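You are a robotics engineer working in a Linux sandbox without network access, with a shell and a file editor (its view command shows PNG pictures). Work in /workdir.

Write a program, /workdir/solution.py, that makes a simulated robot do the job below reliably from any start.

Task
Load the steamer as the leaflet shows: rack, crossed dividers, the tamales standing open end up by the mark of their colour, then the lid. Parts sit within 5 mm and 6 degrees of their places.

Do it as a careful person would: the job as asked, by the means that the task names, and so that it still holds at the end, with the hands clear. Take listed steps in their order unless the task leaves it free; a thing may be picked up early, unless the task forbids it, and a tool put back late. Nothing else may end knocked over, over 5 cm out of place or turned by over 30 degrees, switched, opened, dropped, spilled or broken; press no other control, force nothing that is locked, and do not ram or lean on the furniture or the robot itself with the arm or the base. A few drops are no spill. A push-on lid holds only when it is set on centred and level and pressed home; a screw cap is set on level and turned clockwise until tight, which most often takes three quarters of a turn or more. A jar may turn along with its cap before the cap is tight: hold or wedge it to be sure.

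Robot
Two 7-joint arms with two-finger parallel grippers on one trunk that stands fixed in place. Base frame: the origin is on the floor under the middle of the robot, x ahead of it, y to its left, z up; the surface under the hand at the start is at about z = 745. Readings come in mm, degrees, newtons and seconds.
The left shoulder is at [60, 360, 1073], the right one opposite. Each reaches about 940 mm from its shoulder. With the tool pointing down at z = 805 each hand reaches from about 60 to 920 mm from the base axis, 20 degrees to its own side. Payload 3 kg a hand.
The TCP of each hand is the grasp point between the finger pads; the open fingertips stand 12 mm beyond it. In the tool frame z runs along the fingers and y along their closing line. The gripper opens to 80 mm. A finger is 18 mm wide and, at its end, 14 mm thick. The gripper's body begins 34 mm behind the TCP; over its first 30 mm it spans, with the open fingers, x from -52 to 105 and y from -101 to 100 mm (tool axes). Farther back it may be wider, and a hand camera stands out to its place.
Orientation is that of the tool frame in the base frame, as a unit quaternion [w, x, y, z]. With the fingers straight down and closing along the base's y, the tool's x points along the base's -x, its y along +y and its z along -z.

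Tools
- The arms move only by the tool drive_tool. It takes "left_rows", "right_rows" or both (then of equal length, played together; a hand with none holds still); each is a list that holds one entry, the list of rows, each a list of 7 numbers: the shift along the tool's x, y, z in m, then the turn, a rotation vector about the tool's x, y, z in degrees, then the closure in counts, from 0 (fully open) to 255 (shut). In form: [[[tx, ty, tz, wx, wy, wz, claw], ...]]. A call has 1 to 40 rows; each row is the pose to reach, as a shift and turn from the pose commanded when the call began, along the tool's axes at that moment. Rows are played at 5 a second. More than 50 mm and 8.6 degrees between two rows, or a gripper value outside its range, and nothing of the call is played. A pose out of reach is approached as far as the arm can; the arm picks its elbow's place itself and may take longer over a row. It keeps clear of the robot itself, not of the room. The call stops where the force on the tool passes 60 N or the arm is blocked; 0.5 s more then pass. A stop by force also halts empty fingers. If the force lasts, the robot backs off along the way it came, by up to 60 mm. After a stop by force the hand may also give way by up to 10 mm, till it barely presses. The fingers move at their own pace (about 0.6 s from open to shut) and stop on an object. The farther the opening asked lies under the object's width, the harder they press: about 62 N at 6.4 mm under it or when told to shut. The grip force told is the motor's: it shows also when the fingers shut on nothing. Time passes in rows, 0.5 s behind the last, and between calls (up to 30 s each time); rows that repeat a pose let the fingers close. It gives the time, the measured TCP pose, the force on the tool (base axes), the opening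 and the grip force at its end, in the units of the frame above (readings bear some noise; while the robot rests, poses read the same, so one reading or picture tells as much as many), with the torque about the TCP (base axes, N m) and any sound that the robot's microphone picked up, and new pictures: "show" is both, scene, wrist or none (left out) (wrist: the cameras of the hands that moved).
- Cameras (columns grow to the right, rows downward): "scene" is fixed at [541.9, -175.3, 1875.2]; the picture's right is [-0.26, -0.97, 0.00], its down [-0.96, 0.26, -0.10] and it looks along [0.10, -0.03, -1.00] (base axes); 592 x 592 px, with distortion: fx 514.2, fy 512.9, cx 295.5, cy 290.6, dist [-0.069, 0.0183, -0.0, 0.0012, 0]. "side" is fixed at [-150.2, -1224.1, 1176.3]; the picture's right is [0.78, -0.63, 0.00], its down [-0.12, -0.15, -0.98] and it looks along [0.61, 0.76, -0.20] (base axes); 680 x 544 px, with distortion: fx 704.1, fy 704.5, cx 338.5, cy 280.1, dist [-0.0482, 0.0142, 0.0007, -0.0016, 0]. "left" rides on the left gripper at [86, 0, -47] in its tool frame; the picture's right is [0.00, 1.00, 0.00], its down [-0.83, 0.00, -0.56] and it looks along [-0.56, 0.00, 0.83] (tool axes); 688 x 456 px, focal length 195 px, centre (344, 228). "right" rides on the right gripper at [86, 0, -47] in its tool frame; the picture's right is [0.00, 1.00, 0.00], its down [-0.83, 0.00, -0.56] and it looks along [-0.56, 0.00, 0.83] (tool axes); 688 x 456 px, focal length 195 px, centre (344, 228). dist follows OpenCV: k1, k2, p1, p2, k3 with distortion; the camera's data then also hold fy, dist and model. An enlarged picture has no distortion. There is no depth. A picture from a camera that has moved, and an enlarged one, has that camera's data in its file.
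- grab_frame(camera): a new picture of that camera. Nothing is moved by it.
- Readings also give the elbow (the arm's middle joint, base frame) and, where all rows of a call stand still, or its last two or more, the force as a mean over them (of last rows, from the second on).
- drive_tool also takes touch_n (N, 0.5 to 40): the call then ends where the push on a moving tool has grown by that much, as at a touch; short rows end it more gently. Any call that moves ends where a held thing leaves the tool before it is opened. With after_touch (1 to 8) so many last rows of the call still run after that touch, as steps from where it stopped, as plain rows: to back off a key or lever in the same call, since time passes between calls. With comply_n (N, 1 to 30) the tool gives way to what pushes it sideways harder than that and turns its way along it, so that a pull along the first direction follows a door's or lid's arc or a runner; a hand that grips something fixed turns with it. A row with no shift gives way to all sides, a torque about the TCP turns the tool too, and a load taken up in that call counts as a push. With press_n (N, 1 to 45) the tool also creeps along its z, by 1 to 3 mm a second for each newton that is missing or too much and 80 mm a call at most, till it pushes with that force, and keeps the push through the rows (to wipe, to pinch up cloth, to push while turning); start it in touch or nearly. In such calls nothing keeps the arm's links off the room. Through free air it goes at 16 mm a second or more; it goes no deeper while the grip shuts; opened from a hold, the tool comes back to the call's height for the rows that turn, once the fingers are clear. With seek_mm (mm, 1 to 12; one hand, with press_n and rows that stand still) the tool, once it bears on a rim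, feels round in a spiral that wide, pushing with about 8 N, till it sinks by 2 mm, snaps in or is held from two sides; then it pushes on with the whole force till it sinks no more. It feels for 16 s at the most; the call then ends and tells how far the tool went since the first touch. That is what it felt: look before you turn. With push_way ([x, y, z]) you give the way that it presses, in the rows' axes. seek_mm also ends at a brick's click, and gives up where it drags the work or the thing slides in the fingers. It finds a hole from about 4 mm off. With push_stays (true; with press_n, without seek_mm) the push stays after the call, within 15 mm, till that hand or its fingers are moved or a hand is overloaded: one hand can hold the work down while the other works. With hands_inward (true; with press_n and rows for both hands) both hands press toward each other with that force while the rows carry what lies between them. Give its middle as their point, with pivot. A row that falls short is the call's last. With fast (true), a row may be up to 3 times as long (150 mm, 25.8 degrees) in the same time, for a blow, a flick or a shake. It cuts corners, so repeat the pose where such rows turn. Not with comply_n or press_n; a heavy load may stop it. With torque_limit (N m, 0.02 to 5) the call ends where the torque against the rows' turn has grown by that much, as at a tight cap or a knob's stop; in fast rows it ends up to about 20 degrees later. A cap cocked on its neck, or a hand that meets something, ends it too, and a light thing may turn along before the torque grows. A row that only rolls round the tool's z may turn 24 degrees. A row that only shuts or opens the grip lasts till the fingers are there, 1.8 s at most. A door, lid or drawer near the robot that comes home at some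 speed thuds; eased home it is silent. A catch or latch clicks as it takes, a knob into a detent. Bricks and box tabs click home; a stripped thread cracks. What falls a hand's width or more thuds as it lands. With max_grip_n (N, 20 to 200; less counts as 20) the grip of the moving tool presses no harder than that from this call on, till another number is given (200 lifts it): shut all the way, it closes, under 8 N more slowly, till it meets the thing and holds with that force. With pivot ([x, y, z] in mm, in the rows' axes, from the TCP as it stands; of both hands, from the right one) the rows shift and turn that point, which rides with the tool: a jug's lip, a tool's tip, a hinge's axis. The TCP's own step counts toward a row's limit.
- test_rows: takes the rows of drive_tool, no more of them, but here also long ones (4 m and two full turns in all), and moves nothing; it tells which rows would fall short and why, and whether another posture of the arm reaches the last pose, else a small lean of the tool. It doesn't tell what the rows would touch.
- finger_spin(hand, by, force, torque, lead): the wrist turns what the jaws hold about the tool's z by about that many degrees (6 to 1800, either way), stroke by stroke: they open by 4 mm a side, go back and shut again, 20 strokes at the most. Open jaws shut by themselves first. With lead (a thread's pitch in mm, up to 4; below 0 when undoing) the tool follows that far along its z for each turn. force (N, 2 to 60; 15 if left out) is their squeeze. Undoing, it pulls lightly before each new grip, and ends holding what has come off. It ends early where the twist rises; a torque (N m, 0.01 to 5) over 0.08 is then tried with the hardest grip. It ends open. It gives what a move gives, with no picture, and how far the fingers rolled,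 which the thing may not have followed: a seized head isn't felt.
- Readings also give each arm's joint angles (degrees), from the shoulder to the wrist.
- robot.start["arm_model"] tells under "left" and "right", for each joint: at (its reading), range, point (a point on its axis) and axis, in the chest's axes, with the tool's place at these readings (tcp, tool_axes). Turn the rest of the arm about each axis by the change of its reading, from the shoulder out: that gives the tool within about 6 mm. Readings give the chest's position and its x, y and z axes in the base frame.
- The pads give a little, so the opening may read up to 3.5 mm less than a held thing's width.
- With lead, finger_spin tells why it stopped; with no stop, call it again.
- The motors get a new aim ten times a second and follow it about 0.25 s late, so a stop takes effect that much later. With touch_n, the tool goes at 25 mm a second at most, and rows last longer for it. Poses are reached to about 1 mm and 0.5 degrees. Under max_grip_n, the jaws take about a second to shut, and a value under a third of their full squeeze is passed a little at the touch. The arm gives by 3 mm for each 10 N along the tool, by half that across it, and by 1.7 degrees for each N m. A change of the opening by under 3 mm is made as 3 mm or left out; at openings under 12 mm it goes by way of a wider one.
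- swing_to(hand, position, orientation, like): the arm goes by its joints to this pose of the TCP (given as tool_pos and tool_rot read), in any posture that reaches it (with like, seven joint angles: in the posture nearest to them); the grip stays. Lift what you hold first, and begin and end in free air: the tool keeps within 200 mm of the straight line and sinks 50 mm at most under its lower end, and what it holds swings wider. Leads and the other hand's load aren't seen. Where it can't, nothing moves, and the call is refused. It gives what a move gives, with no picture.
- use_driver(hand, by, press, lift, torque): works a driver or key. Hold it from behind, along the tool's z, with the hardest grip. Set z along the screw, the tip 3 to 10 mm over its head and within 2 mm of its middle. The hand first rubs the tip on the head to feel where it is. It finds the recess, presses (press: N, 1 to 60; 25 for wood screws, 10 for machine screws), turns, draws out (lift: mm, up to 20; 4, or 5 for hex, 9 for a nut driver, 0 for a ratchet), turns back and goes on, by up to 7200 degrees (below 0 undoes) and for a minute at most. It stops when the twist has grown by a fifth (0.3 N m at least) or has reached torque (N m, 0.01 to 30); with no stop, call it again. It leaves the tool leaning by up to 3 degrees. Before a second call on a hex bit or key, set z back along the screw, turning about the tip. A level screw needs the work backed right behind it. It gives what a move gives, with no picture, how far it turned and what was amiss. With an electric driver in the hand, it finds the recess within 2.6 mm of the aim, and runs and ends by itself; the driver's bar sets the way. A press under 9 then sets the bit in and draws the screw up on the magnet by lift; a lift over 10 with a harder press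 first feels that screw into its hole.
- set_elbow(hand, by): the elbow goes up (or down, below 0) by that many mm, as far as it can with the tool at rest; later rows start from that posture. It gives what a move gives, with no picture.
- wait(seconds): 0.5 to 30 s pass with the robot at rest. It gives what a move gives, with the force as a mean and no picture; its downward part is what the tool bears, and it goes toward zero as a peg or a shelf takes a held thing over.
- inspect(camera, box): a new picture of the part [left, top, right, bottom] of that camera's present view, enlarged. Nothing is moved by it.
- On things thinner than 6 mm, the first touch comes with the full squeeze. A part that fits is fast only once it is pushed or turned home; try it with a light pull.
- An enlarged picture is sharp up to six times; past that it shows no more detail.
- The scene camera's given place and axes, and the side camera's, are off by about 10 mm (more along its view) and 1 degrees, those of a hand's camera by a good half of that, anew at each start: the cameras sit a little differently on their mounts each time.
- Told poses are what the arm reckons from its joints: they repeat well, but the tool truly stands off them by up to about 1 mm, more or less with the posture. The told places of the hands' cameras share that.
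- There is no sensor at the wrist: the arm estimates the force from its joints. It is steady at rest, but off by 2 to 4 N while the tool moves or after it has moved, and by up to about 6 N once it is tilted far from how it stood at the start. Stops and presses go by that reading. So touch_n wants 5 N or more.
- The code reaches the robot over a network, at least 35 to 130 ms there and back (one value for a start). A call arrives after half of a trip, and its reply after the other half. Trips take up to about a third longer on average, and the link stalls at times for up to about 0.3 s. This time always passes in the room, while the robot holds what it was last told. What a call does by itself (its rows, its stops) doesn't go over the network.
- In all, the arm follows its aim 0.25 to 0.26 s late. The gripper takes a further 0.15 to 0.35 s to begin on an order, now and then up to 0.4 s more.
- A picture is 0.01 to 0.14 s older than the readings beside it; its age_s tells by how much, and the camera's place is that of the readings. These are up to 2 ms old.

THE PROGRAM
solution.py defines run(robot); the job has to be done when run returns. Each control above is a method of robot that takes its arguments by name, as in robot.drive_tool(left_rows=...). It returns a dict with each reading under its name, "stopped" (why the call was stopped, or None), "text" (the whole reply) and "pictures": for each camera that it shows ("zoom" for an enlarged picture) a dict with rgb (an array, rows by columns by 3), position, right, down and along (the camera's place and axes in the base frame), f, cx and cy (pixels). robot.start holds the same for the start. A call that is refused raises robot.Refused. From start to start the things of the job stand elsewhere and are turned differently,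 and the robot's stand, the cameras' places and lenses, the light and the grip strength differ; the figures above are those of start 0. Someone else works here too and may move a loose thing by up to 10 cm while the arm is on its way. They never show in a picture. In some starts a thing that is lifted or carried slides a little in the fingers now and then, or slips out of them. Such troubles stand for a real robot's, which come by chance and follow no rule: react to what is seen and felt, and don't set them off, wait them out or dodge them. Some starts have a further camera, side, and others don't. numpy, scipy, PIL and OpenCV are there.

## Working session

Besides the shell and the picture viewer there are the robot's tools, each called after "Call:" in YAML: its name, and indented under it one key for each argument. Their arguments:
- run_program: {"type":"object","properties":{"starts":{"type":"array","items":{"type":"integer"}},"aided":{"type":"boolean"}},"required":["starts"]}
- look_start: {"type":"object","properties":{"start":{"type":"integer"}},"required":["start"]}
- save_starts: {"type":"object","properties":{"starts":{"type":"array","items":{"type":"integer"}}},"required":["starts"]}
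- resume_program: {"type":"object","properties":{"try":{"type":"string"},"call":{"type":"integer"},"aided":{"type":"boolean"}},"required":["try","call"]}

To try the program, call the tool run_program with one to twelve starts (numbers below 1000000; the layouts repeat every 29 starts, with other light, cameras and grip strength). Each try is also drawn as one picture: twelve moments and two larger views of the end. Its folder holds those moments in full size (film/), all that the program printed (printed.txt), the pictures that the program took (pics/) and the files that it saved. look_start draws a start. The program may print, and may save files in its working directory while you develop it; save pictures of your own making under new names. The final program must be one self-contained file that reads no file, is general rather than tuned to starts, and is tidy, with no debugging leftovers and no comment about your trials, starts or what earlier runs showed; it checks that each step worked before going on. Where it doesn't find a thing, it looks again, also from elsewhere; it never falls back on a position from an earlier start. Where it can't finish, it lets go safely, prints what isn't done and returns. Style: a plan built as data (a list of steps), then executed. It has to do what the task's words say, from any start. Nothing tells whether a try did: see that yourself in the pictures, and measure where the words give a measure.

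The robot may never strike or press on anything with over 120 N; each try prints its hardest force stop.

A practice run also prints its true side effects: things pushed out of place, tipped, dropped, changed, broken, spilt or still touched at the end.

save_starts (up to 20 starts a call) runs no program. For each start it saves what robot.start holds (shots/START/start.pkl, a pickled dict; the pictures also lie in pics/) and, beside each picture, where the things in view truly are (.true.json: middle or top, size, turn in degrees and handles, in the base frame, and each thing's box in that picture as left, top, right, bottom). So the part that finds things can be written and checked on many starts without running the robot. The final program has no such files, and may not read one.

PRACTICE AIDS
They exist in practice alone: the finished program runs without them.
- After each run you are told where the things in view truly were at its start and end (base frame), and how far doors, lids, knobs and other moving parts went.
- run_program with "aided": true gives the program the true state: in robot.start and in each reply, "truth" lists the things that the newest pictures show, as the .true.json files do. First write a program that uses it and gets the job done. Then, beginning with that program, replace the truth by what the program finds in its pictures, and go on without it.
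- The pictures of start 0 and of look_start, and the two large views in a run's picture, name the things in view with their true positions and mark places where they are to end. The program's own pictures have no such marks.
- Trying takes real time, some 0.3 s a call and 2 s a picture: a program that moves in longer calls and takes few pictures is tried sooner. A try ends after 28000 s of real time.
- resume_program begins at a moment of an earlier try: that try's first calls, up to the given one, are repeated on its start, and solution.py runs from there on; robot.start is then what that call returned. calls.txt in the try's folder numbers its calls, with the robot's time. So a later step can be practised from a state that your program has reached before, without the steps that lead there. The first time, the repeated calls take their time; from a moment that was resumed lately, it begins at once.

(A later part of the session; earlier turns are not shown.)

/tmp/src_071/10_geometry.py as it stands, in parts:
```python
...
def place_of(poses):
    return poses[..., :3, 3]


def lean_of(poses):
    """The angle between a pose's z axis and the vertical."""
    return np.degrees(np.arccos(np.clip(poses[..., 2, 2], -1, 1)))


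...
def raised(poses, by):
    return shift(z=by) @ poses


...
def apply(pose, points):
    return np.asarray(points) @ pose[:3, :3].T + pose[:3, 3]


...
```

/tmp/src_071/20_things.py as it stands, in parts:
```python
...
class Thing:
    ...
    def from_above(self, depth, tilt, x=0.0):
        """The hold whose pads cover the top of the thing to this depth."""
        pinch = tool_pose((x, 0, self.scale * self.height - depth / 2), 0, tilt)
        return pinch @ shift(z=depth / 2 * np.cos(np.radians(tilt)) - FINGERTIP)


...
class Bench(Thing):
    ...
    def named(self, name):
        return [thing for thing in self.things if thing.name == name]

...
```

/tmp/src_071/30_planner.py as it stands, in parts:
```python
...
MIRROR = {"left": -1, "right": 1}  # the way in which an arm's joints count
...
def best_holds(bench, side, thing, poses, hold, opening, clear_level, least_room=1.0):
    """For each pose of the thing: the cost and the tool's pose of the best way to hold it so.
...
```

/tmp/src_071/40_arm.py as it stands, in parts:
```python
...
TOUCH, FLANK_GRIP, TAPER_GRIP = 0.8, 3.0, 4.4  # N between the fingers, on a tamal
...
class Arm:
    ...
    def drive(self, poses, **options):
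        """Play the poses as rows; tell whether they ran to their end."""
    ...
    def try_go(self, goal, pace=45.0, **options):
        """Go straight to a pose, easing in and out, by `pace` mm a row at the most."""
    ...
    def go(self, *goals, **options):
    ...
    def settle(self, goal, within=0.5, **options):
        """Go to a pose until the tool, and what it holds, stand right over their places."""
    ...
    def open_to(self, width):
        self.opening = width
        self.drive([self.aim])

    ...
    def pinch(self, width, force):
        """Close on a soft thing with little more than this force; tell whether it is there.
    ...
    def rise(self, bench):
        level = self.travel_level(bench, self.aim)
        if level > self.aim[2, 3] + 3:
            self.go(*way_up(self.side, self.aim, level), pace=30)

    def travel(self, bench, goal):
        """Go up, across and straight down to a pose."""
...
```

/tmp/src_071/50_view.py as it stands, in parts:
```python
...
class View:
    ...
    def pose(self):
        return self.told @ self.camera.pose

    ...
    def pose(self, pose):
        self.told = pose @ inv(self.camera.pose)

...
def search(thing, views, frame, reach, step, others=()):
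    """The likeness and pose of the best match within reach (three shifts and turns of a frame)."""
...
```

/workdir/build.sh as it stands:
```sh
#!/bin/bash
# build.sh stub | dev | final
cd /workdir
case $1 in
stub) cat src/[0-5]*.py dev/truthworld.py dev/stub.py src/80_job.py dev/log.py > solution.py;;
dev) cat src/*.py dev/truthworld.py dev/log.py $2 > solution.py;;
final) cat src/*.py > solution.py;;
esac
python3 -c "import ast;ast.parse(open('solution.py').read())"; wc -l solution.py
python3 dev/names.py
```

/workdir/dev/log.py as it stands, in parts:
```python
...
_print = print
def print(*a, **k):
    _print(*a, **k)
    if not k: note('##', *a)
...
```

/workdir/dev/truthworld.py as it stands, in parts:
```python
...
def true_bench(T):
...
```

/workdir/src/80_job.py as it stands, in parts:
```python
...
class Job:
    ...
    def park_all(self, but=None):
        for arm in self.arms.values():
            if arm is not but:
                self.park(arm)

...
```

Call:
run_program:
  starts: [4101,4095]
  aided: true

```text
start 4101: the program ran to its end; ended at 159 s after 138 calls; force stops 0; side effects: ts tamal green2 broken; picture: runs/077_start4101/film.png
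truly, at the start (base frame, mm): steamer pot middle [762.0, 10.0, 839.0], turned -87.0 degrees; steamer rack middle [823.0, 278.0, 789.0], turned -87.0 degrees; lower divider middle [826.0, 152.0, 810.0], turned 3.0 degrees; upper divider middle [843.0, -121.0, 810.0], turned 3.0 degrees; green tamal middle [659.0, -395.0, 805.0], turned 70.0 degrees; green tamal middle [646.0, -180.0, 814.0], turned -87.0 degrees; green tamal middle [687.0, 258.0, 814.0], turned -87.0 degrees; red tamal middle [717.0, -245.0, 814.0], turned -87.0 degrees; red tamal middle [691.0, 188.0, 814.0], turned -87.0 degrees; red tamal middle [616.0, 323.0, 814.0], turned -87.0 degrees; pink tamal middle [713.0, -176.0, 814.0], turned -87.0 degrees; pink tamal middle [655.0, 397.0, 805.0], turned -160.0 degrees; pink tamal middle [620.0, 254.0, 814.0], turned -87.0 degrees; yellow tamal middle [721.0, -314.0, 814.0], turned -87.0 degrees; yellow tamal middle [650.0, -249.0, 814.0], turned -87.0 degrees; yellow tamal middle [624.0, 184.0, 814.0], turned -87.0 degrees
truly, at the end (base frame, mm): steamer pot middle [762.0, 10.0, 839.0], turned -87.0 degrees; steamer rack middle [823.0, 278.0, 789.0], turned -87.0 degrees; lower divider middle [826.0, 152.0, 810.0], turned 3.0 degrees; upper divider middle [843.0, -121.0, 810.0], turned 3.0 degrees; green tamal middle [659.0, -395.0, 805.0], turned 70.0 degrees; green tamal middle [646.0, -180.0, 814.0], turned -87.0 degrees; green tamal middle [686.0, 258.0, 814.0], turned -86.0 degrees; red tamal middle [717.0, -245.0, 814.0], turned -87.0 degrees; red tamal middle [691.0, 189.0, 814.0], turned -87.0 degrees; red tamal middle [615.0, 323.0, 815.0], turned -87.0 degrees; pink tamal middle [713.0, -176.0, 814.0], turned -87.0 degrees; pink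 tamal middle [655.0, 397.0, 805.0], turned -160.0 degrees; pink tamal middle [620.0, 254.0, 814.0], turned -87.0 degrees; yellow tamal middle [721.0, -314.0, 814.0], turned -87.0 degrees; yellow tamal middle [650.0, -249.0, 814.0], turned -87.0 degrees; yellow tamal middle [624.0, 184.0, 814.0], turned -87.0 degrees
green tamal A: 30.0>h0.2 f1.4,0.3  29.1>h0.5 f1.0,1.0  28.6*>h0.7 f2.3,2.6  28.3>h0.7 f3.4,3.1  28.0*>h0.8 f3.5,3.7  27.2>h1.3 f5.2,4.6  26.6*>h1.6 f5.1,5.5  26.6*>h1.6 f6.2,5.8  21.8*>h2.2 f6.4,5.9  
  lifted 21.0 5.9
red tamal B: 29.1>h0.5 f1.5,1.7  28.6>h0.7 f2.8,2.5  28.3>h1.0 f2.4,3.2  28.3>h0.7 f3.2,3.4  28.0>h1.0 f4.3,3.2  27.2*>h1.3 f5.1,5.6  26.9*>h1.6 f5.5,5.5  25.5*>h2.4 f8.7,8.5  
  lifted 24.9 8.7
red tamal B: 29.1*>h0.5 f1.6,1.5  28.6>h0.7 f2.3,2.8  28.3>h0.7 f3.1,2.6  28.0>h1.0 f2.8,2.8  28.0>h1.0 f3.7,4.0  27.2*>h1.3 f5.0,4.9  
  lifted 25.5 5.2 0.6:25.5/5.3 0.3:25.5/5.3 0.0:25.5/4.8 -0.3:25.5/5.1 -0.6:25.5/5.0 -0.9:25.5/4.5 -1.2:25.5/4.9 -1.5:25.5/4.6 -1.8:25.5/5.3

start 4095: the program ran to its end; ended at 131 s after 112 calls; force stops 0; side effects: ts tamal red2 broken; picture: runs/077_start4095/film.png
truly, at the start (base frame, mm): steamer pot middle [692.0, -63.0, 836.0], turned 85.0 degrees; steamer rack middle [851.0, 188.0, 784.0], turned -93.0 degrees; lower divider middle [839.0, 59.0, 806.0], turned -3.0 degrees; upper divider middle [823.0, -221.0, 806.0], turned -3.0 degrees; green tamal middle [608.0, -400.0, 811.0], turned -93.0 degrees; green tamal middle [616.0, -258.0, 811.0], turned -93.0 degrees; green tamal middle [709.0, 183.0, 811.0], turned -93.0 degrees; red tamal middle [681.0, -333.0, 811.0], turned -93.0 degrees; red tamal middle [705.0, 112.0, 811.0], turned -93.0 degrees; red tamal middle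 [644.0, 257.0, 811.0], turned -93.0 degrees; pink tamal middle [685.0, -262.0, 811.0], turned -93.0 degrees; pink tamal middle [799.0, 299.0, 811.0], turned 165.0 degrees; pink tamal middle [640.0, 186.0, 811.0], turned -93.0 degrees; yellow tamal middle [677.0, -404.0, 811.0], turned -93.0 degrees; yellow tamal middle [612.0, -329.0, 811.0], turned -93.0 degrees; yellow tamal middle [636.0, 116.0, 811.0], turned -93.0 degrees
truly, at the end (base frame, mm): steamer pot middle [692.0, -63.0, 836.0], turned 85.0 degrees; steamer rack middle [851.0, 188.0, 784.0], turned -93.0 degrees; lower divider middle [839.0, 59.0, 806.0], turned -3.0 degrees; upper divider middle [823.0, -221.0, 806.0], turned -3.0 degrees; green tamal middle [608.0, -400.0, 811.0], turned -93.0 degrees; green tamal middle [616.0, -258.0, 811.0], turned -93.0 degrees; green tamal middle [709.0, 183.0, 811.0], turned -93.0 degrees; red tamal middle [681.0, -333.0, 811.0], turned -93.0 degrees; red tamal middle [705.0, 112.0, 811.0], turned -93.0 degrees; red tamal middle [645.0, 257.0, 811.0], turned -98.0 degrees; pink tamal middle [685.0, -262.0, 811.0], turned -93.0 degrees; pink tamal middle [799.0, 299.0, 811.0], turned 165.0 degrees; pink tamal middle [640.0, 186.0, 811.0], turned -93.0 degrees; yellow tamal middle [677.0, -404.0, 811.0], turned -93.0 degrees; yellow tamal middle [612.0, -329.0, 811.0], turned -93.0 degrees; yellow tamal middle [636.0, 116.0, 811.0], turned -93.0 degrees
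green tamal A: 30.0>h0.4 f2.1,2.3  30.4>h0.2 f1.1,1.3  29.6>h0.6 f2.7,2.8  29.2>h0.6 f4.3,3.8  28.8>h0.8 f5.0,5.2  28.6>h0.8 f5.4,5.2  27.6*>h1.4 f8.4,7.9  
  lifted 26.0 7.6
red tamal B: 29.4>h0.4 f2.9,3.4  28.8>h0.8 f4.0,4.0  28.6>h0.8 f4.9,4.6  28.4>h1.0 f5.5,4.9  27.6*>h1.4 f8.1,8.0  
  lifted 26.0 8.1
red tamal B: 28.4>h0.6 f2.8,2.9  28.0>h0.8 f4.3,4.0  
  lifted 25.8 4.0 0.6:25.8/4.7 0.3:25.8/4.4 0.0:25.8/4.3 -0.3:25.8/4.0 -0.6:25.8/4.6 -0.9:25.8/3.8 -1.2:24.0/0.1S
```

```bash
cd /workdir; cat > /tmp/pc.py <<'E'
import glob,re,numpy as np,collections
def parse(l):
    m=re.search(r' w (\S+) (\S+)',l)
    return (float(l.split()[1]),float(m[1]),float(m[2])) if m else None
H=collections.defaultdict(list)
for f in sorted(glob.glob('runs/0*/log.txt')):
    L=list(open(f));out=[]
    for i,l in enumerate(L):
        if ' pinch ' in l and parse(l) and parse(L[i-1]) and ' pinch ' in L[i-1]:
            t,w,s=parse(l);t0,w0,s0=parse(L[i-1])
            if s>7 and s0<7: out.append('%.1f/%.1f>%.1f/%.1f(%.1fs)'%(w0,s0,w,s,t-t0))
            if s>1.5 and s0<1 and 1<w0-w<3.2: H[f.split('/')[1].split('start')[1]].append((w-w0+3,s))
    if out: print(f.split('/')[1],len(out),*out[:4])
for k,v in H.items():
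    v=np.array(v)
    if len(v)>5: print(k,len(v),'ks %.1f'%(v[:,1].sum()/v[:,0].sum()),'hmax %.1f'%v[v[:,1]<7,0].max(),end=' | ')
E
python3 /tmp/pc.py; for r in 019_start32 020_start61 020_start90 022_start90 023_start90 024_start90 025_start90 026_start90; do echo == $r; head -c 700 runs/$r/printed.txt; done
```

```text
045_start119 7 27.4/0.1>19.8/14.7(1.1s) 27.6/0.6>19.3/11.9(1.0s) 27.8/0.5>19.6/12.9(1.0s) 27.4/0.0>20.0/16.8(1.2s)
053_start7 1 27.2/0.0>21.3/11.7(1.2s)
119 57 ks 3.9 hmax 1.0 | 148 88 ks 4.6 hmax 1.0 | 3 65 ks 5.8 hmax 1.0 | 32 60 ks 4.6 hmax 1.2 | 90 67 ks 5.9 hmax 0.8 | 7 11 ks 2.6 hmax 0.8 | 30 15 ks 3.8 hmax 1.5 | 39 7 ks 4.2 hmax 0.8 | 58 9 ks 4.4 hmax 0.6 | 202 16 ks 6.4 hmax 0.6 | 204 20 ks 6.8 hmax 0.7 | 207 8 ks 4.6 hmax 0.8 | 208 7 ks 5.2 hmax 0.7 | 210 8 ks 6.1 hmax 0.5 | 213 8 ks 3.0 hmax 1.2 | 231 6 ks 2.8 hmax 0.9 | 248 10 ks 5.6 hmax 0.8 | 250 11 ks 5.6 hmax 0.7 | 261 9 ks 9.0 hmax 0.3 | 269 8 ks 4.1 hmax 0.8 | 285 11 ks 7.1 hmax 0.4 | 272 16 ks 3.7 hmax 0.7 | 273 10 ks 11.4 hmax 0.4 | 274 9 ks 5.2 hmax 0.7 | 278 6 ks 5.5 hmax 0.4 | 280 8 ks 7.3 hmax 0.6 | 281 8 ks 6.0 hmax 0.7 | 282 11 ks 3.8 hmax 0.7 | 286 8 ks 5.6 hmax 0.7 | 305 8 ks 7.4 hmax 0.4 | 287 8 ks 2.6 hmax 1.0 | 288 8 ks 5.1 hmax 0.7 | == 019_start32
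Traceback (most recent call last):
  File "solution.py", line 992, in run
    _run(SPY)
    ~~~~^^^^^
  File "solution.py", line 1007, in _run
    o.append((r['right_gripper_width'], r['right_finger_force'], r['time_s'] - t0))
              ~^^^^^^^^^^^^^^^^^^^^^^^
KeyError: 'right_gripper_width'
== 020_start61
full (0.0, 35.2, 7.7) [(20.1, 0.1, 9.3), (0.0, 35.6, 10.9), (20.1, 0.0, 12.5), (2.0, 0.1, 13.9)]
== 020_start90
full (0.0, 48.1, 5.3) [(20.0, 0.1, 6.9), (0.0, 48.0, 8.5), (20.0, 0.1, 10.1), (2.0, 0.1, 11.6)]
== 022_start90
step 0 0 0 0 0 0 0 0 | 0 0 0 0 0 0 0 0 | 0 0 0 0 0 0 0 0 | 0 0 0 0 0 0 0 0 | 0 0 0 0 0 0 0 0 | 0 0 0 0 0 0 0 0
ramp 0 0 0 0 0 0 0 0 | 0 0 0 0 0 0 0 0 | 0 0 0 0 0 0 0 0 | 0 0 0 0 0 0 0 0 | 0 0 0 0 0 0 0 0 | 0 0 0 0 0 0 0 0
flick 0 0 0 0 0 0 0 0 | 0 0 0 0 0 0 0 0 | 0 0 0 0 0 0 0 0 | 0 0 0 0 0 0 0 0 | 0 0 0 0 0 0 0 0 | 0 0 0 0 0 0 0 0
[1.0, 1.0, 1.0, 1.1, 1.1, 1.2, 1.2, 1.2, 1.2, 1.2, 1.2, 1.2, 1.2, 1.2, 1.2, 1.2]
== 023_start90
shut 31.2/63
32.8 1.0s 33.2/0 33.2/0 33.2/0 | 32.6 1.0s 32.3/0 32.3/0 32.3/0 | 32.4 1.2s 32.3/0 32.3/0 32.3/0 | 32.2 1.2s 32.3/0 32.3/0 32.3/0 | 32.0 1.2s 32.3/0 32.3/0 32.3/0 | 31.8 1.2s 32.1/5 32.1/5 32.1/4 | 31.6 1.0s 32.1/6 32.1/6 32.1/6 | 31.4 1.0s 31.8/39 31.2/59 31.2/60 | 31.2 1.6s 31.8/17 31.8/18 31.8/16 | 31.0 1.1s 31.8/18 31.8/18 31.8/18 | 30.8 1.3s 31.8/18 31.8/18 31.8/18 | 30.6 1.2s 31.8/18 31.8/18 31.8/18 | 30.4 1.4s 31.8/18 31.8/18 31.8/18 | 30.2 1.2s 31.8/18 31.8/18 31.8/18 | 30.0 1.0s 31.8/19 31.8/18 31.8/18 | 29.7 1.0s 31.6/25 31.6/24 31.6/25 | 29.2 1.4s 31.6/30 31.6/30 31.6/30 | 29.2 1.0s 31.6/30 31.6/30 31.6/30 | 29.2 1.0s 31.6/25 31.6/25 31.6/24 | 28.2 1.8s 31.5/36 31.5/3== 024_start90
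m100 22.5/0S 22.5/0 22.5/0
ramp 23.0/49S 22.8/0 22.8/1
near 28.8/0 17.4/26S 22.5/0 22.5/0
off 17.6/30S 22.8/0 22.8/0
ramp 22.8/0S 22.8/0 22.8/0
m20 21.6/53 22.8/0 22.8/0
off 16.8/25S 22.7/0 22.7/0
dith 22.4/0S 22.4/0 22.4/0
near 28.4/0 16.7/24S 22.8/0 22.8/0
over 23.8/0 23.8/0 23.8/0
{'near': [4, 2], 'marg': [5, 0], 'm20': [4, 1], 'm100': [4, 1], 'off': [3, 2], 'over': [5, 1], 'dith': [5, 1], 'ramp': [2, 2]}
== 025_start90
Traceback (most recent call last):
  File "solution.py", line 992, in run
    _run(SPY)
    ~~~~^^^^^
  File "solution.py", line 1005, in _run
    job.approach(arm, t, p[0], 31)
    ~~~~~~~~~~~~^^^^^^^^^^^^^^^^^^
  File "solution.py", line 986, in _app
    return _approach(self, arm, thing, *a)
  File "solution.py", line 824, in approach
    raise Setback("the %s is not where it was" % thing.name)
<run_path>.Setback: the lid is not where it was
== 026_start90
0 50.0/0 | -0.3 50.0/0 | -0.6 50.0/0 | -0.9 50.0/0 | -1.2 50.0/0 | -1.6 50.0/0 | -2 47.0/0 | -2.5 47.0/0 | -3.2 47.0/0 | 0.6 50.0/0 | 1.2 50.0/0 | 1.6 50.0/0 | 2 53.1/0 | 2.5 53.1/0 | 
-0.6 50.0/0 | -1.2 49.0/0 | -2 48.0/0 | 0.6 50.0/0 | 1.2 51.0/0 | 2 51.9/0 | 2.8 53.1/0 | 
32.00 1 | 31.94 0 | 31.88 0 | 31.82 0 | 31.76 5 | 31.70 59S | 31.64 5 | 31.58 60>31.2/59 | 31.52 59S | 31.46 60>31.2/59 | 31.40 59S | 31.34 59S | 31.28 17 | 31.22 18 | 31.16 18 | 31.10 18 | 31.04 18 | 30.98 18 | 30.92 18 | 30.86 18 | 
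32.00 0 | 31.94 0 | 31.88 0 | 31.82 0 | 31.76 0 | 31.70 0 | 31.64 0 | 31.58 0 | 31.52 0 | 31.46 0 | 31.40 0 | 31.34 0 | 31.28 0 | 31.22 0 | 31.16 0 | 31.10 0 | 31.04 2 | 30.98 1 | 30.92 0 |
```

```bash
cd /workdir; cat > /tmp/pc2.py <<'E'
import re,sys
for run in ('045_start119','053_start7'):
    L=list(open(f'runs/{run}/log.txt'));seq=[];n=0
    for l in L:
        if ' pinch ' in l:
            m=re.search(r' w (\S+) (\S+)',l);seq.append((float(m[1]),float(m[2])))
        elif seq:
            if max(s for w,s in seq)>7 and n<5: print(run,*['%.1f/%.1f'%x for x in seq[-11:]]);n+=1
            seq=[]
E
python3 /tmp/pc2.py; sed -n '/def pinch/,/return False/p' runs/045_start119/solution.py; for r in 033_start61 034_start90 035_start90 036_start90 037_start90; do echo == $r; head -c 500 runs/$r/printed.txt; echo; done
```

```text
045_start119 29.0/0.1 26.2/0.4 32.2/0.1 28.3/0.0 25.8/1.8 32.7/0.0 27.6/0.3 25.3/2.2 31.5/0.0 27.4/0.1 19.8/14.7
045_start119 28.5/0.1 26.0/1.8 32.9/0.0 27.8/0.4 25.5/2.3 31.5/0.1 27.6/0.6 19.3/11.9
045_start119 28.3/0.3 25.8/1.7 31.7/0.1 27.8/0.5 19.6/12.9
045_start119 29.0/0.0 26.2/1.0 33.1/0.0 28.3/0.1 25.5/2.0 32.7/0.0 27.6/0.4 25.3/2.8 31.3/0.1 27.4/0.0 20.0/16.8
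045_start119 27.8/0.2 25.3/1.0 32.2/0.0 27.4/0.3 24.8/2.5 31.7/0.0 26.9/0.5 24.6/2.4 30.6/0.0 26.7/0.1 18.6/14.2
053_start7 29.6/0.0 26.6/0.0 33.6/0.0 28.6/0.1 25.7/0.4 31.7/0.1 27.7/0.2 25.2/0.9 31.2/0.0 27.2/0.0 21.3/11.7
    def pinch(self, width):
        """Close on a soft thing just enough to lift it; tell whether it is there.

        Strong fingers that are held up short of the opening asked go on to crush it. So they
        close by their smallest step, which passes that opening, from ever nearer to the thing.
        """
        if self.strength < WEAK_GRIP:
            self.open_to(width - 4.5)
            return self.holds()
        start = width + 2.0
        for _ in range(10):
            self.open_to(start)
            start = self.width
            for step in (2.0, 2.3):
                if self.width > start - 0.7:
                    self.open_to(start - step)
            if self.squeeze > min(PINCH_FORCE, self.strength / 9):
                self.opening = self.width + 0.5
                return True
            start -= 0.55 if self.holds() else 1.2
            self.open_to(start + 4.5)
        return False
== 033_start61
['stopped', 'text', 'every row is in reach', 'truth', 'pictures']
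CRASH KeyError('time_s') [('run', 1602), ('_run', 1625), ('rd', 1614)]

== 034_start90
60 20 23.6 1.4:44.9/0 45.0 43.5 42.0 39.2 37.6 36.2 34.7 33.0 31.5 30.0 | 3.6:24.5/13 4.4:24.5/13 24.5 6.1:24.5/13
42 20 23.6 1.4:27.2/0 27.3 27.4 26.5 25.8 25.4 25.2 25.2 25.2 25.2 25.2 | 3.5:24.4/12 4.3:24.4/12 25.0 6.0:24.4/12
60 200 23.6 1.5:18.1/24S 17.6 18.1 23.5 23.5 23.5 23.5 23.5 23.5 23.5 23.5 | 3.6:23.7/0 4.3:23.7/0 23.9 6.0:23.7/0
42 20 23.6 1.4:29.7/0 30.0 27.1 27.0 25.9 25.6 24.9 24.9 24.9 24.9 24.9 | 3.4:24.5/12 4.2:24.5/12 24.7 5.9:24.5/12
60 20 23.6 1.4:45.5/0 87.1 87.1 82.2 82.
== 035_start90
full 48.1
1.5 2 6-6 25.2/9.8S
1.9 16 6-7 25.3/6.2
2.3 3 8-10 24.4/3.4S
2.7 5 8-12 18.3/25.0S
1.9 16 6-7 25.3/6.9
2.3 1 0-0 18.2/21.3S
full 42.7
1.5 1 0-0 25.1/7.9S
1.9 2 10-10 24.6/8.9S
2.3 7 10-11 18.1/21.2S
1.9 1 0-0 18.3/20.7S
2.3 1 0-0 17.8/19.1S

== 036_start90
24.0:23.9 24.1:23.9 24.2:23.9 24.3:23.9 24.4:23.9 24.5:23.9 24.6:25.1 24.7:25.1 24.8:25.1 24.9:25.1 
1 0.5 23.9 23.9 23.9 23.9 > 23.9 | 1 0.7 23.9 23.9 23.9 23.9 > 23.9 | 1 0.9 23.9 23.9 23.9 23.9 > 23.9 | 1 1.1 23.9 23.9 23.9 23.9 > 23.9 | 1 1.4 23.9 23.9 23.9 23.9 > 23.9 | 
2 0.5 23.9 23.9 23.9 23.9 > 23.9 | 2 0.7 23.9 23.9 23.9 23.9 > 23.9 | 2 0.9 23.9 23.9 23.9 23.9 > 23.9 | 2 1.1 23.9 23.9 23.9 23.9 > 23.9 | 2 1.4 23.9 23.9 23.9 23.9 > 23.9 | 
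3 0.5 23.9 23.9 23.9 23.9 > 23.9 | 3 0.7 23.9 2
== 037_start90
60 70.0/0 60.1/0: 39.0:39.1 39.2:39.1 39.4:39.1 39.6:40.0 39.8:40.0 40.0:40.0 40.2:40.0 40.4:40.0 40.6:41.2 40.8:41.2 41.0:41.2 41.2:41.2 
60.5 70.1/0 60.1/0: 39.0:39.1 39.2:39.1 39.4:39.1 39.6:40.0 39.8:40.0 40.0:40.0 40.2:40.0 40.4:40.0 40.6:41.2 40.8:41.2 41.0:41.2 41.2:41.2 
46 70.1/0 46.1/0: 39.0:39.1 39.2:39.1 39.4:39.1 39.6:40.0 39.8:40.0 40.0:40.0 40.2:40.0 40.4:40.0 40.6:41.2 40.8:41.2 41.0:41.2 41.2:41.2 
[30, 31.4, 31.4] 31.8/19 31.2/60 31.2/60
[31.4, 30, 30] 31.2/59S 31.6/22 31.6/22
```

```bash
cd /workdir; cat > /tmp/w3.py <<'E'
import glob,re,numpy as np,collections,pickle
def parse(l):
    m=re.search(r'\[\s*(\S+)\s+(\S+)\s+(\S+?)\s*\] F \[\s*(\S+)\s+(\S+)\s+(\S+?)\s*\] w (\S+) (\S+)',l)
    return [float(l.split()[1])]+[float(x) for x in m.groups()] if m else None
A={}
for f in sorted(glob.glob('runs/0[567]*/log.txt')):
    L=list(open(f));i=0;S=[]
    while i<len(L)-2:
        if ' wedge ' in L[i]:
            j=i
            while j<len(L)-1 and ' wedge ' in L[j]: j+=1
            s=[parse(l) for l in L[i-1:j+1]]
            if all(s): S.append(np.array(s))
            i=j
        else: i+=1
    if len(S)>5 and f>'runs/055': A[f.split('/')[1]]=S
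pickle.dump(A,open('/tmp/A.pkl','wb'))
out=[]
for k,S in A.items():
    rough=np.sqrt(np.mean(np.concatenate([np.diff(s[:-1,8],2) for s in S])**2)/6)
    at=[s[np.argmax(np.convolve(s[:-1,8],[.6,.4])[:-1]>2.7)] for s in S]
    n=[np.argmax(np.convolve(s[:-1,8],[.6,.4])[:-1]>2.7) for s in S]
    fz=np.median([a[6]-s[0,6] for a,s in zip(at,S)]);lag=np.median([1.1*m-(s[0,3]-a[3]) for a,s,m in zip(at,S,n)])
    fe=np.median([(s[:-1,6]-s[0,6]).max() for s in S]);le=np.median([(1.1*np.arange(len(s)-1)-(s[0,3]-s[:-1,3])).max() for s in S])
    ks=np.sum([s[-2,8]-s[0,8] for s in S])/np.sum([s[-2,7]-s[0,7] for s in S])
    jump=max((-np.diff(s[:-1,3])).max() for s in S)
    out.append((rough,'%s r%.2f Fz%.1f lag%.1f | max Fz%.1f lag%.1f n%.0f ks%.1f jump%.1f hold%.1f'%(k[9:],rough,fz,lag,fe,le,np.median([len(s)-2 for s in S]),ks,jump,np.median([s[-1,8] for s in S]))))
for r,s in sorted(out): print(s)
E
python3 /tmp/w3.py
```

```text
282 r0.28 Fz5.0 lag2.2 | max Fz7.8 lag3.4 n8 ks3.7 jump1.4 hold5.2
213 r0.28 Fz4.5 lag1.9 | max Fz6.7 lag3.4 n10 ks2.6 jump1.5 hold5.0
283 r0.29 Fz5.3 lag2.4 | max Fz8.5 lag4.1 n10 ks2.3 jump1.5 hold4.7
282 r0.31 Fz5.0 lag2.1 | max Fz7.6 lag3.3 n8 ks3.9 jump1.4 hold4.7
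304 r0.32 Fz4.8 lag2.8 | max Fz8.2 lag4.2 n8 ks4.5 jump1.2 hold5.2
275 r0.32 Fz4.8 lag2.1 | max Fz8.1 lag3.8 n11 ks2.2 jump1.8 hold4.7
248 r0.33 Fz5.5 lag2.5 | max Fz8.8 lag4.5 n10 ks5.8 jump1.5 hold5.2
287 r0.34 Fz5.4 lag2.9 | max Fz8.6 lag4.5 n9 ks3.5 jump1.6 hold4.8
280 r0.34 Fz5.1 lag2.5 | max Fz9.1 lag4.4 n8 ks5.8 jump1.2 hold5.4
231 r0.34 Fz5.5 lag2.1 | max Fz7.5 lag3.6 n10 ks2.3 jump1.6 hold4.8
242 r0.34 Fz5.3 lag1.8 | max Fz7.8 lag3.6 n12 ks2.5 jump1.5 hold4.7
272 r0.35 Fz3.7 lag1.6 | max Fz6.5 lag2.6 n8 ks3.5 jump1.6 hold4.9
288 r0.36 Fz4.6 lag2.7 | max Fz8.1 lag4.2 n7 ks5.6 jump1.2 hold4.8
264 r0.37 Fz4.5 lag2.0 | max Fz5.8 lag2.9 n10 ks3.5 jump1.5 hold4.5
292 r0.38 Fz4.0 lag2.2 | max Fz7.8 lag3.5 n10 ks3.7 jump1.4 hold5.2
272 r0.38 Fz3.7 lag1.5 | max Fz5.9 lag2.6 n8 ks3.6 jump1.4 hold4.8
210 r0.38 Fz4.5 lag1.9 | max Fz8.8 lag3.8 n7 ks5.7 jump1.1 hold5.0
284 r0.38 Fz4.0 lag1.7 | max Fz6.3 lag3.1 n9 ks5.8 jump1.5 hold5.0
278 r0.41 Fz4.1 lag2.0 | max Fz7.9 lag4.0 n8 ks8.8 jump1.4 hold5.0
208 r0.41 Fz4.3 lag2.4 | max Fz7.3 lag4.1 n8 ks4.7 jump1.0 hold5.0
269 r0.43 Fz6.7 lag3.3 | max Fz12.1 lag4.9 n10 ks3.1 jump1.6 hold4.5
204 r0.43 Fz6.8 lag3.0 | max Fz9.4 lag4.8 n7 ks7.4 jump1.0 hold4.8
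274 r0.44 Fz4.9 lag2.6 | max Fz8.2 lag4.3 n7 ks4.5 jump1.3 hold5.0
204 r0.44 Fz2.4 lag1.1 | max Fz9.9 lag5.1 n6 ks7.1 jump1.0 hold4.8
261 r0.48 Fz5.1 lag1.9 | max Fz8.4 lag2.9 n7 ks4.6 jump2.0 hold4.5
273 r0.48 Fz4.4 lag2.1 | max Fz8.1 lag3.1 n6 ks6.0 jump1.6 hold4.5
281 r0.49 Fz4.6 lag2.0 | max Fz10.0 lag3.0 n6 ks6.1 jump1.8 hold4.8
207 r0.49 Fz6.1 lag2.4 | max Fz9.2 lag4.0 n8 ks4.1 jump2.0 hold4.4
250 r0.50 Fz3.9 lag2.2 | max Fz7.9 lag3.6 n7 ks5.4 jump1.1 hold4.9
267 r0.51 Fz3.1 lag1.3 | max Fz6.7 lag2.6 n9 ks3.2 jump2.8 hold5.0
202 r0.53 Fz3.3 lag1.4 | max Fz7.8 lag3.4 n7 ks6.1 jump2.2 hold4.7
286 r0.53 Fz5.2 lag2.0 | max Fz9.4 lag3.8 n7 ks5.5 jump1.2 hold5.0
202 r0.63 Fz3.8 lag1.5 | max Fz6.3 lag2.7 n6 ks5.8 jump1.9 hold4.4
305 r0.75 Fz3.9 lag1.7 | max Fz9.0 lag2.6 n6 ks6.6 jump2.3 hold4.2
285 r0.77 Fz3.8 lag1.3 | max Fz6.2 lag2.1 n6 ks6.0 jump2.4 hold4.2
4101 r0.82 Fz3.6 lag1.5 | max Fz6.3 lag2.1 n6 ks9.2 jump3.3 hold3.4
276 r0.93 Fz2.5 lag0.9 | max Fz6.9 lag2.5 n8 ks4.7 jump2.5 hold3.8
```

```bash
cd /workdir; cat > dev/x13.py <<'E'

def _run(robot):
    job = Job(robot); R = robot.robot
    seen = {(t['name'], tuple(t['centre'])): t for t in robot.start['truth']}
    job.bench = job.eyes.bench = b = true_bench(list(seen.values()))
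    V = {'slow': np.linspace(0, 1.1, 7)[1:], 'small': [.5], 'back': [1.1, 2.2, 2.2, .9], 'fast': [2.2], 'base': [1.1]}
    for side, arm in job.arms.items():
        job.park_all(but=arm); arm.robot = R; arm.rise(b)
        ts = [t for t in b.things if 'tamal' in t.name and apply(inv(b.pose), place_of(t.pose))[1] * MIRROR[side] < 0 and lean_of(t.pose) < 5]
        for t, kind in zip(ts, V):
            cc, p = best_holds(b, side, t, t.pose[None], t.from_above(10, 0), 42, 0)
            if cc[0] == np.inf: continue
            p = p[0]; arm.open_to(40); arm.travel(b, raised(p, 4)); w = 25 * b.scale
            for rep in range(2):
                arm.settle(raised(p, 4)); arm.pinch(w, TOUCH); w = w0 = arm.width; felt = arm.squeeze; S = []; z = arm.pose[2, 3]
                for i in range(24 if kind == 'small' else 14):
                    if felt < 5.2 and arm.squeeze > .4:
                        arm.drive([raised(arm.aim, -d) for d in V[kind]]); felt += .5 * (arm.squeeze - felt)
                        arm.opening += .25 * (arm.width + .8 - arm.opening); S.append('%.0f/%.0f' % (10 * arm.squeeze, 10 * (z - arm.pose[2, 3]))); z = arm.pose[2, 3]
                arm.try_go(raised(p, 3), pace=5)
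                _print(kind, t.colour + str(b.named(t.name).index(t)), *S, '>', arm.squeeze, round(arm.width - w0, 1))
                arm.open_to(36)
        arm.rise(b)
E
./build.sh dev dev/x13.py
```

```text
1969 solution.py
```

Call:
run_program:
  starts: [4101,276]
  aided: true

```text
start 4101: the program ran to its end; ended at 696 s after 595 calls; force stops 0; side effects: ts tamal green1 broken; ts tamal green2 broken; ts tamal red0 broken; ts tamal red1 broken; ts tamal red2 broken; ts tamal pink0 broken; picture: runs/078_start4101/film.png
truly, at the start (base frame, mm): steamer pot middle [762.0, 10.0, 839.0], turned -87.0 degrees; steamer rack middle [823.0, 278.0, 789.0], turned -87.0 degrees; lower divider middle [826.0, 152.0, 810.0], turned 3.0 degrees; upper divider middle [843.0, -121.0, 810.0], turned 3.0 degrees; green tamal middle [659.0, -395.0, 805.0], turned 70.0 degrees; green tamal middle [646.0, -180.0, 814.0], turned -87.0 degrees; green tamal middle [687.0, 258.0, 814.0], turned -87.0 degrees; red tamal middle [717.0, -245.0, 814.0], turned -87.0 degrees; red tamal middle [691.0, 188.0, 814.0], turned -87.0 degrees; red tamal middle [616.0, 323.0, 814.0], turned -87.0 degrees; pink tamal middle [713.0, -176.0, 814.0], turned -87.0 degrees; pink tamal middle [655.0, 397.0, 805.0], turned -160.0 degrees; pink tamal middle [620.0, 254.0, 814.0], turned -87.0 degrees; yellow tamal middle [721.0, -314.0, 814.0], turned -87.0 degrees; yellow tamal middle [650.0, -249.0, 814.0], turned -87.0 degrees; yellow tamal middle [624.0, 184.0, 814.0], turned -87.0 degrees
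truly, at the end (base frame, mm): steamer pot middle [763.0, 10.0, 839.0], turned -87.0 degrees; steamer rack middle [823.0, 278.0, 789.0], turned -87.0 degrees; lower divider middle [826.0, 152.0, 810.0], turned 3.0 degrees; upper divider middle [843.0, -121.0, 810.0], turned 3.0 degrees; green tamal middle [658.0, -395.0, 805.0], turned 71.0 degrees; green tamal middle [643.0, -182.0, 814.0], turned -85.0 degrees; green tamal middle [682.0, 257.0, 814.0], turned -86.0 degrees; red tamal middle [712.0, -247.0, 814.0], turned -83.0 degrees; red tamal middle [690.0, 189.0, 814.0], turned -87.0 degrees; red tamal middle [611.0, 322.0, 814.0], turned -86.0 degrees; pink tamal middle [710.0, -177.0, 814.0], turned -83.0 degrees; pink tamal middle [655.0, 397.0, 805.0], turned -161.0 degrees; pink tamal middle [615.0, 253.0, 814.0], turned -86.0 degrees; yellow tamal middle [717.0, -315.0, 814.0], turned -87.0 degrees; yellow tamal middle [650.0, -249.0, 814.0], turned -87.0 degrees; yellow tamal middle [624.0, 184.0, 814.0], turned -87.0 degrees
slow green0 13/1 11/9 20/4 21/10 20/5 26/9 33/5 32/4 33/8 41/8 47/6 51/5 58/9 > 5.2 1.4
slow green0 11/1 16/3 27/5 28/9 26/6 29/5 34/5 35/8 40/6 49/10 43/5 52/5 55/5 59/8 > 6.0 1.1
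small green1 17/0 31/5 33/9 22/2 20/0 23/0 56/19 36/-3 26/0 40/3 31/0 63/17 40/-2 43/1 45/0 70/22 > 0.0 1.4
small green1 20/2 18/4 16/2 24/7 23/2 30/4 18/0 33/13 33/4 24/0 45/13 34/-1 40/0 40/6 38/-1 37/2 45/4 59/13 42/-1 46/4 87/30 > 0.3 1.7
back red0 14/9 19/9 28/11 36/13 31/0 35/2 41/19 43/0 39/3 52/8 30/25 1/6 > 0.0 2.0
back red0 11/9 10/11 16/5 26/10 22/8 22/9 26/10 24/3 35/18 35/0 44/9 40/4 0/21 > 0.0 1.9
fast pink0 32/10 58/26 44/10 54/18 165/7 > 0.0 0.9
fast pink0 24/6 37/18 40/17 53/24 62/20 > 4.9 0.9
base yellow0 19/3 31/3 27/9 40/6 38/20 57/15 47/-2 148/14 > 0.1 0.6
base yellow0 33/6 43/14 36/4 60/22 42/1 42/-1 211/31 > 0.1 1.4
slow green2 17/3 31/18 24/9 25/0 32/19 37/2 26/20 0/17 > 0.2 0.8
slow green2 21/7 23/2 27/10 40/21 30/0 38/2 0/42 > 0.0 1.4
small red1 13/2 38/9 25/-1 35/8 23/0 26/0 61/22 37/-3 29/1 33/0 30/2 35/3 39/0 1/37 > 0.1 0.8
small red1 0/10 > 0.1 0.0
back red2 21/8 24/15 27/13 33/5 35/3 39/2 3/22 > 0.3 1.4
back red2 18/9 24/9 34/12 35/13 30/1 43/10 46/0 194/21 > 0.1 0.9
fast pink1 13/3 30/12 35/13 41/13 46/14 50/9 59/15 > 5.4 1.1
fast pink1 14/4 23/14 34/13 37/12 43/16 48/14 53/12 71/11 > 5.7 1.7
base pink2 24/7 35/14 21/-1 61/25 38/-3 54/14 0/27 > 0.3 0.8
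base pink2 17/4 40/10 26/5 34/12 58/20 48/0 37/-1 46/8 1/50 > 0.1 1.4

start 276: the program ran to its end; ended at 646 s after 544 calls; force stops 0; side effects: ts tamal green0 broken; ts tamal green2 broken; ts tamal red0 broken; ts tamal red1 broken; ts tamal red2 broken; ts tamal pink0 broken; picture: runs/078_start276/film.png
truly, at the start (base frame, mm): steamer pot middle [795.0, -178.0, 841.0], turned -93.0 degrees; steamer rack middle [888.0, 85.0, 791.0], turned -93.0 degrees; lower divider middle [876.0, -43.0, 812.0], turned -3.0 degrees; upper divider middle [860.0, -318.0, 812.0], turned -3.0 degrees; green tamal middle [675.0, -525.0, 817.0], turned -91.0 degrees; green tamal middle [656.0, -355.0, 817.0], turned -93.0 degrees; green tamal middle [748.0, 80.0, 817.0], turned -93.0 degrees; red tamal middle [720.0, -429.0, 817.0], turned -93.0 degrees; red tamal middle [744.0, 10.0, 817.0], turned -93.0 degrees; red tamal middle [684.0, 154.0, 817.0], turned -93.0 degrees; pink tamal middle [724.0, -359.0, 817.0], turned -93.0 degrees; pink tamal middle [758.0, 224.0, 807.0], turned 82.0 degrees; pink tamal middle [680.0, 84.0, 817.0], turned -93.0 degrees; yellow tamal middle [716.0, -499.0, 817.0], turned -93.0 degrees; yellow tamal middle [652.0, -425.0, 817.0], turned -93.0 degrees; yellow tamal middle [676.0, 14.0, 817.0], turned -93.0 degrees
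truly, at the end (base frame, mm): steamer pot middle [795.0, -178.0, 841.0], turned -93.0 degrees; steamer rack middle [888.0, 85.0, 791.0], turned -93.0 degrees; lower divider middle [876.0, -43.0, 812.0], turned -3.0 degrees; upper divider middle [861.0, -318.0, 812.0], turned -3.0 degrees; green tamal middle [668.0, -526.0, 817.0], turned -85.0 degrees; green tamal middle [654.0, -355.0, 817.0], turned -96.0 degrees; green tamal middle [747.0, 80.0, 817.0], turned -93.0 degrees; red tamal middle [717.0, -429.0, 817.0], turned -95.0 degrees; red tamal middle [739.0, 10.0, 817.0], turned -93.0 degrees; red tamal middle [679.0, 154.0, 817.0], turned -93.0 degrees; pink tamal middle [720.0, -360.0, 817.0], turned -90.0 degrees; pink tamal middle [758.0, 224.0, 807.0], turned 82.0 degrees; pink tamal middle [678.0, 84.0, 817.0], turned -93.0 degrees; yellow tamal middle [716.0, -499.0, 817.0], turned -91.0 degrees; yellow tamal middle [652.0, -425.0, 817.0], turned -93.0 degrees; yellow tamal middle [677.0, 14.0, 817.0], turned -93.0 degrees
slow green0 12/7 16/7 19/11 31/10 23/7 37/11 44/9 41/4 44/10 42/4 1/50 > 0.0 1.0
slow green0 16/5 20/11 22/7 32/16 40/4 38/9 43/10 38/6 65/11 45/6 52/6 57/10 > 6.1 1.0
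small green1 12/0 27/6 23/-1 41/9 20/1 42/10 21/0 26/2 25/0 61/18 37/-2 37/0 43/4 37/-1 41/4 45/3 38/4 38/2 52/5 45/2 49/8 55/5 52/6 54/11 > 4.3 0.6
small green1 4/0 > 0.6 0.2
back red0 26/10 26/3 34/14 42/11 39/-1 45/6 43/2 1/26 > 0.0 2.3
back red0 12/14 15/8 28/10 30/7 25/5 29/5 36/8 39/7 78/8 > 0.2 2.1
fast pink0 17/9 28/19 34/16 52/36 61/23 1/30 > 0.1 1.9
fast pink0 35/13 46/16 64/38 47/1 65/10 > 5.8 -0.2
base yellow0 12/0 38/18 42/9 43/7 49/7 48/5 58/16 47/4 52/5 62/12 > 5.2 0.6
base yellow0 17/1 23/6 36/9 29/7 36/8 32/8 35/8 48/6 56/10 55/6 55/4 > 4.7 0.9
slow green2 22/6 25/9 55/15 33/5 44/13 41/0 46/5 46/3 48/11 1/59 > 0.1 1.2
slow green2 2/10 > 0.5 0.0
small red1 25/2 14/1 21/2 44/10 41/8 26/-1 45/9 29/-1 42/6 34/0 60/17 38/-2 43/0 41/0 44/5 43/-1 42/1 16/35 7/-2 12/5 12/7 13/1 12/2 21/9 > 2.3 1.4
small red1 8/0 16/3 26/7 17/5 32/8 16/-1 32/5 28/5 23/-1 18/5 27/8 25/3 26/1 36/10 33/-1 33/1 45/11 45/-1 40/1 69/7 > 14.8 -5.5
back red2 25/4 23/6 38/18 38/0 35/4 0/29 > 0.0 0.6
back red2 11/6 20/7 23/12 23/9 27/5 31/8 27/8 35/6 41/5 44/7 43/7 49/6 50/8 1/25 > 0.1 0.8
base pink2 19/0 23/6 19/6 59/24 45/5 66/20 > 4.2 0.4
base pink2 39/10 34/4 23/7 26/12 38/11 53/14 35/-2 61/18 1/25 > 1.6 0.8
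```

```bash
cd /workdir; cat > dev/x14.py <<'E'

def _run(robot):
    job = Job(robot); R = robot.robot
    seen = {(t['name'], tuple(t['centre'])): t for t in robot.start['truth']}
    job.bench = job.eyes.bench = b = true_bench(list(seen.values()))
    for side, arm in job.arms.items():
        job.park_all(but=arm); arm.robot = R; arm.rise(b)
        ts = [t for t in b.things if 'tamal' in t.name and apply(inv(b.pose), place_of(t.pose))[1] * MIRROR[side] < 0 and lean_of(t.pose) < 5 and apply(inv(b.pose), place_of(t.pose))[2] > -5]
        for t in ts[:5]:
            cc, p = best_holds(b, side, t, t.pose[None], t.from_above(10, 0), 42, 0)
            if cc[0] == np.inf: continue
            p = p[0]; arm.opening = 38; arm.travel(b, raised(p, 4)); w = 24 * b.scale
            for rep in range(2):
                arm.go(raised(p, 4)); arm.pinch(w, TOUCH); w = w0 = arm.width; S = []; z = arm.pose[2, 3]; last = arm.width, arm.squeeze
                for i in range(13):
                    base = min(last[0], arm.width); felt = min(last[1] + .6, arm.squeeze); last = arm.width, arm.squeeze
                    if felt > 4.4 or arm.squeeze < .4: break
                    arm.opening = base + 1.65
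                    arm.drive([raised(arm.aim, -1.1)]); S.append('%.0f/%.0f' % (10 * arm.squeeze, 10 * (arm.width - w0)))
                arm.try_go(raised(arm.aim, 5), pace=5)
                _print(t.colour + str(b.named(t.name).index(t)), *S, '>', arm.squeeze, round(arm.width - w0, 1), 'a%.1f' % (arm.opening - w0))
                arm.open_to(36)
        arm.rise(b)
E
./build.sh dev dev/x14.py
```

```text
1969 solution.py
```

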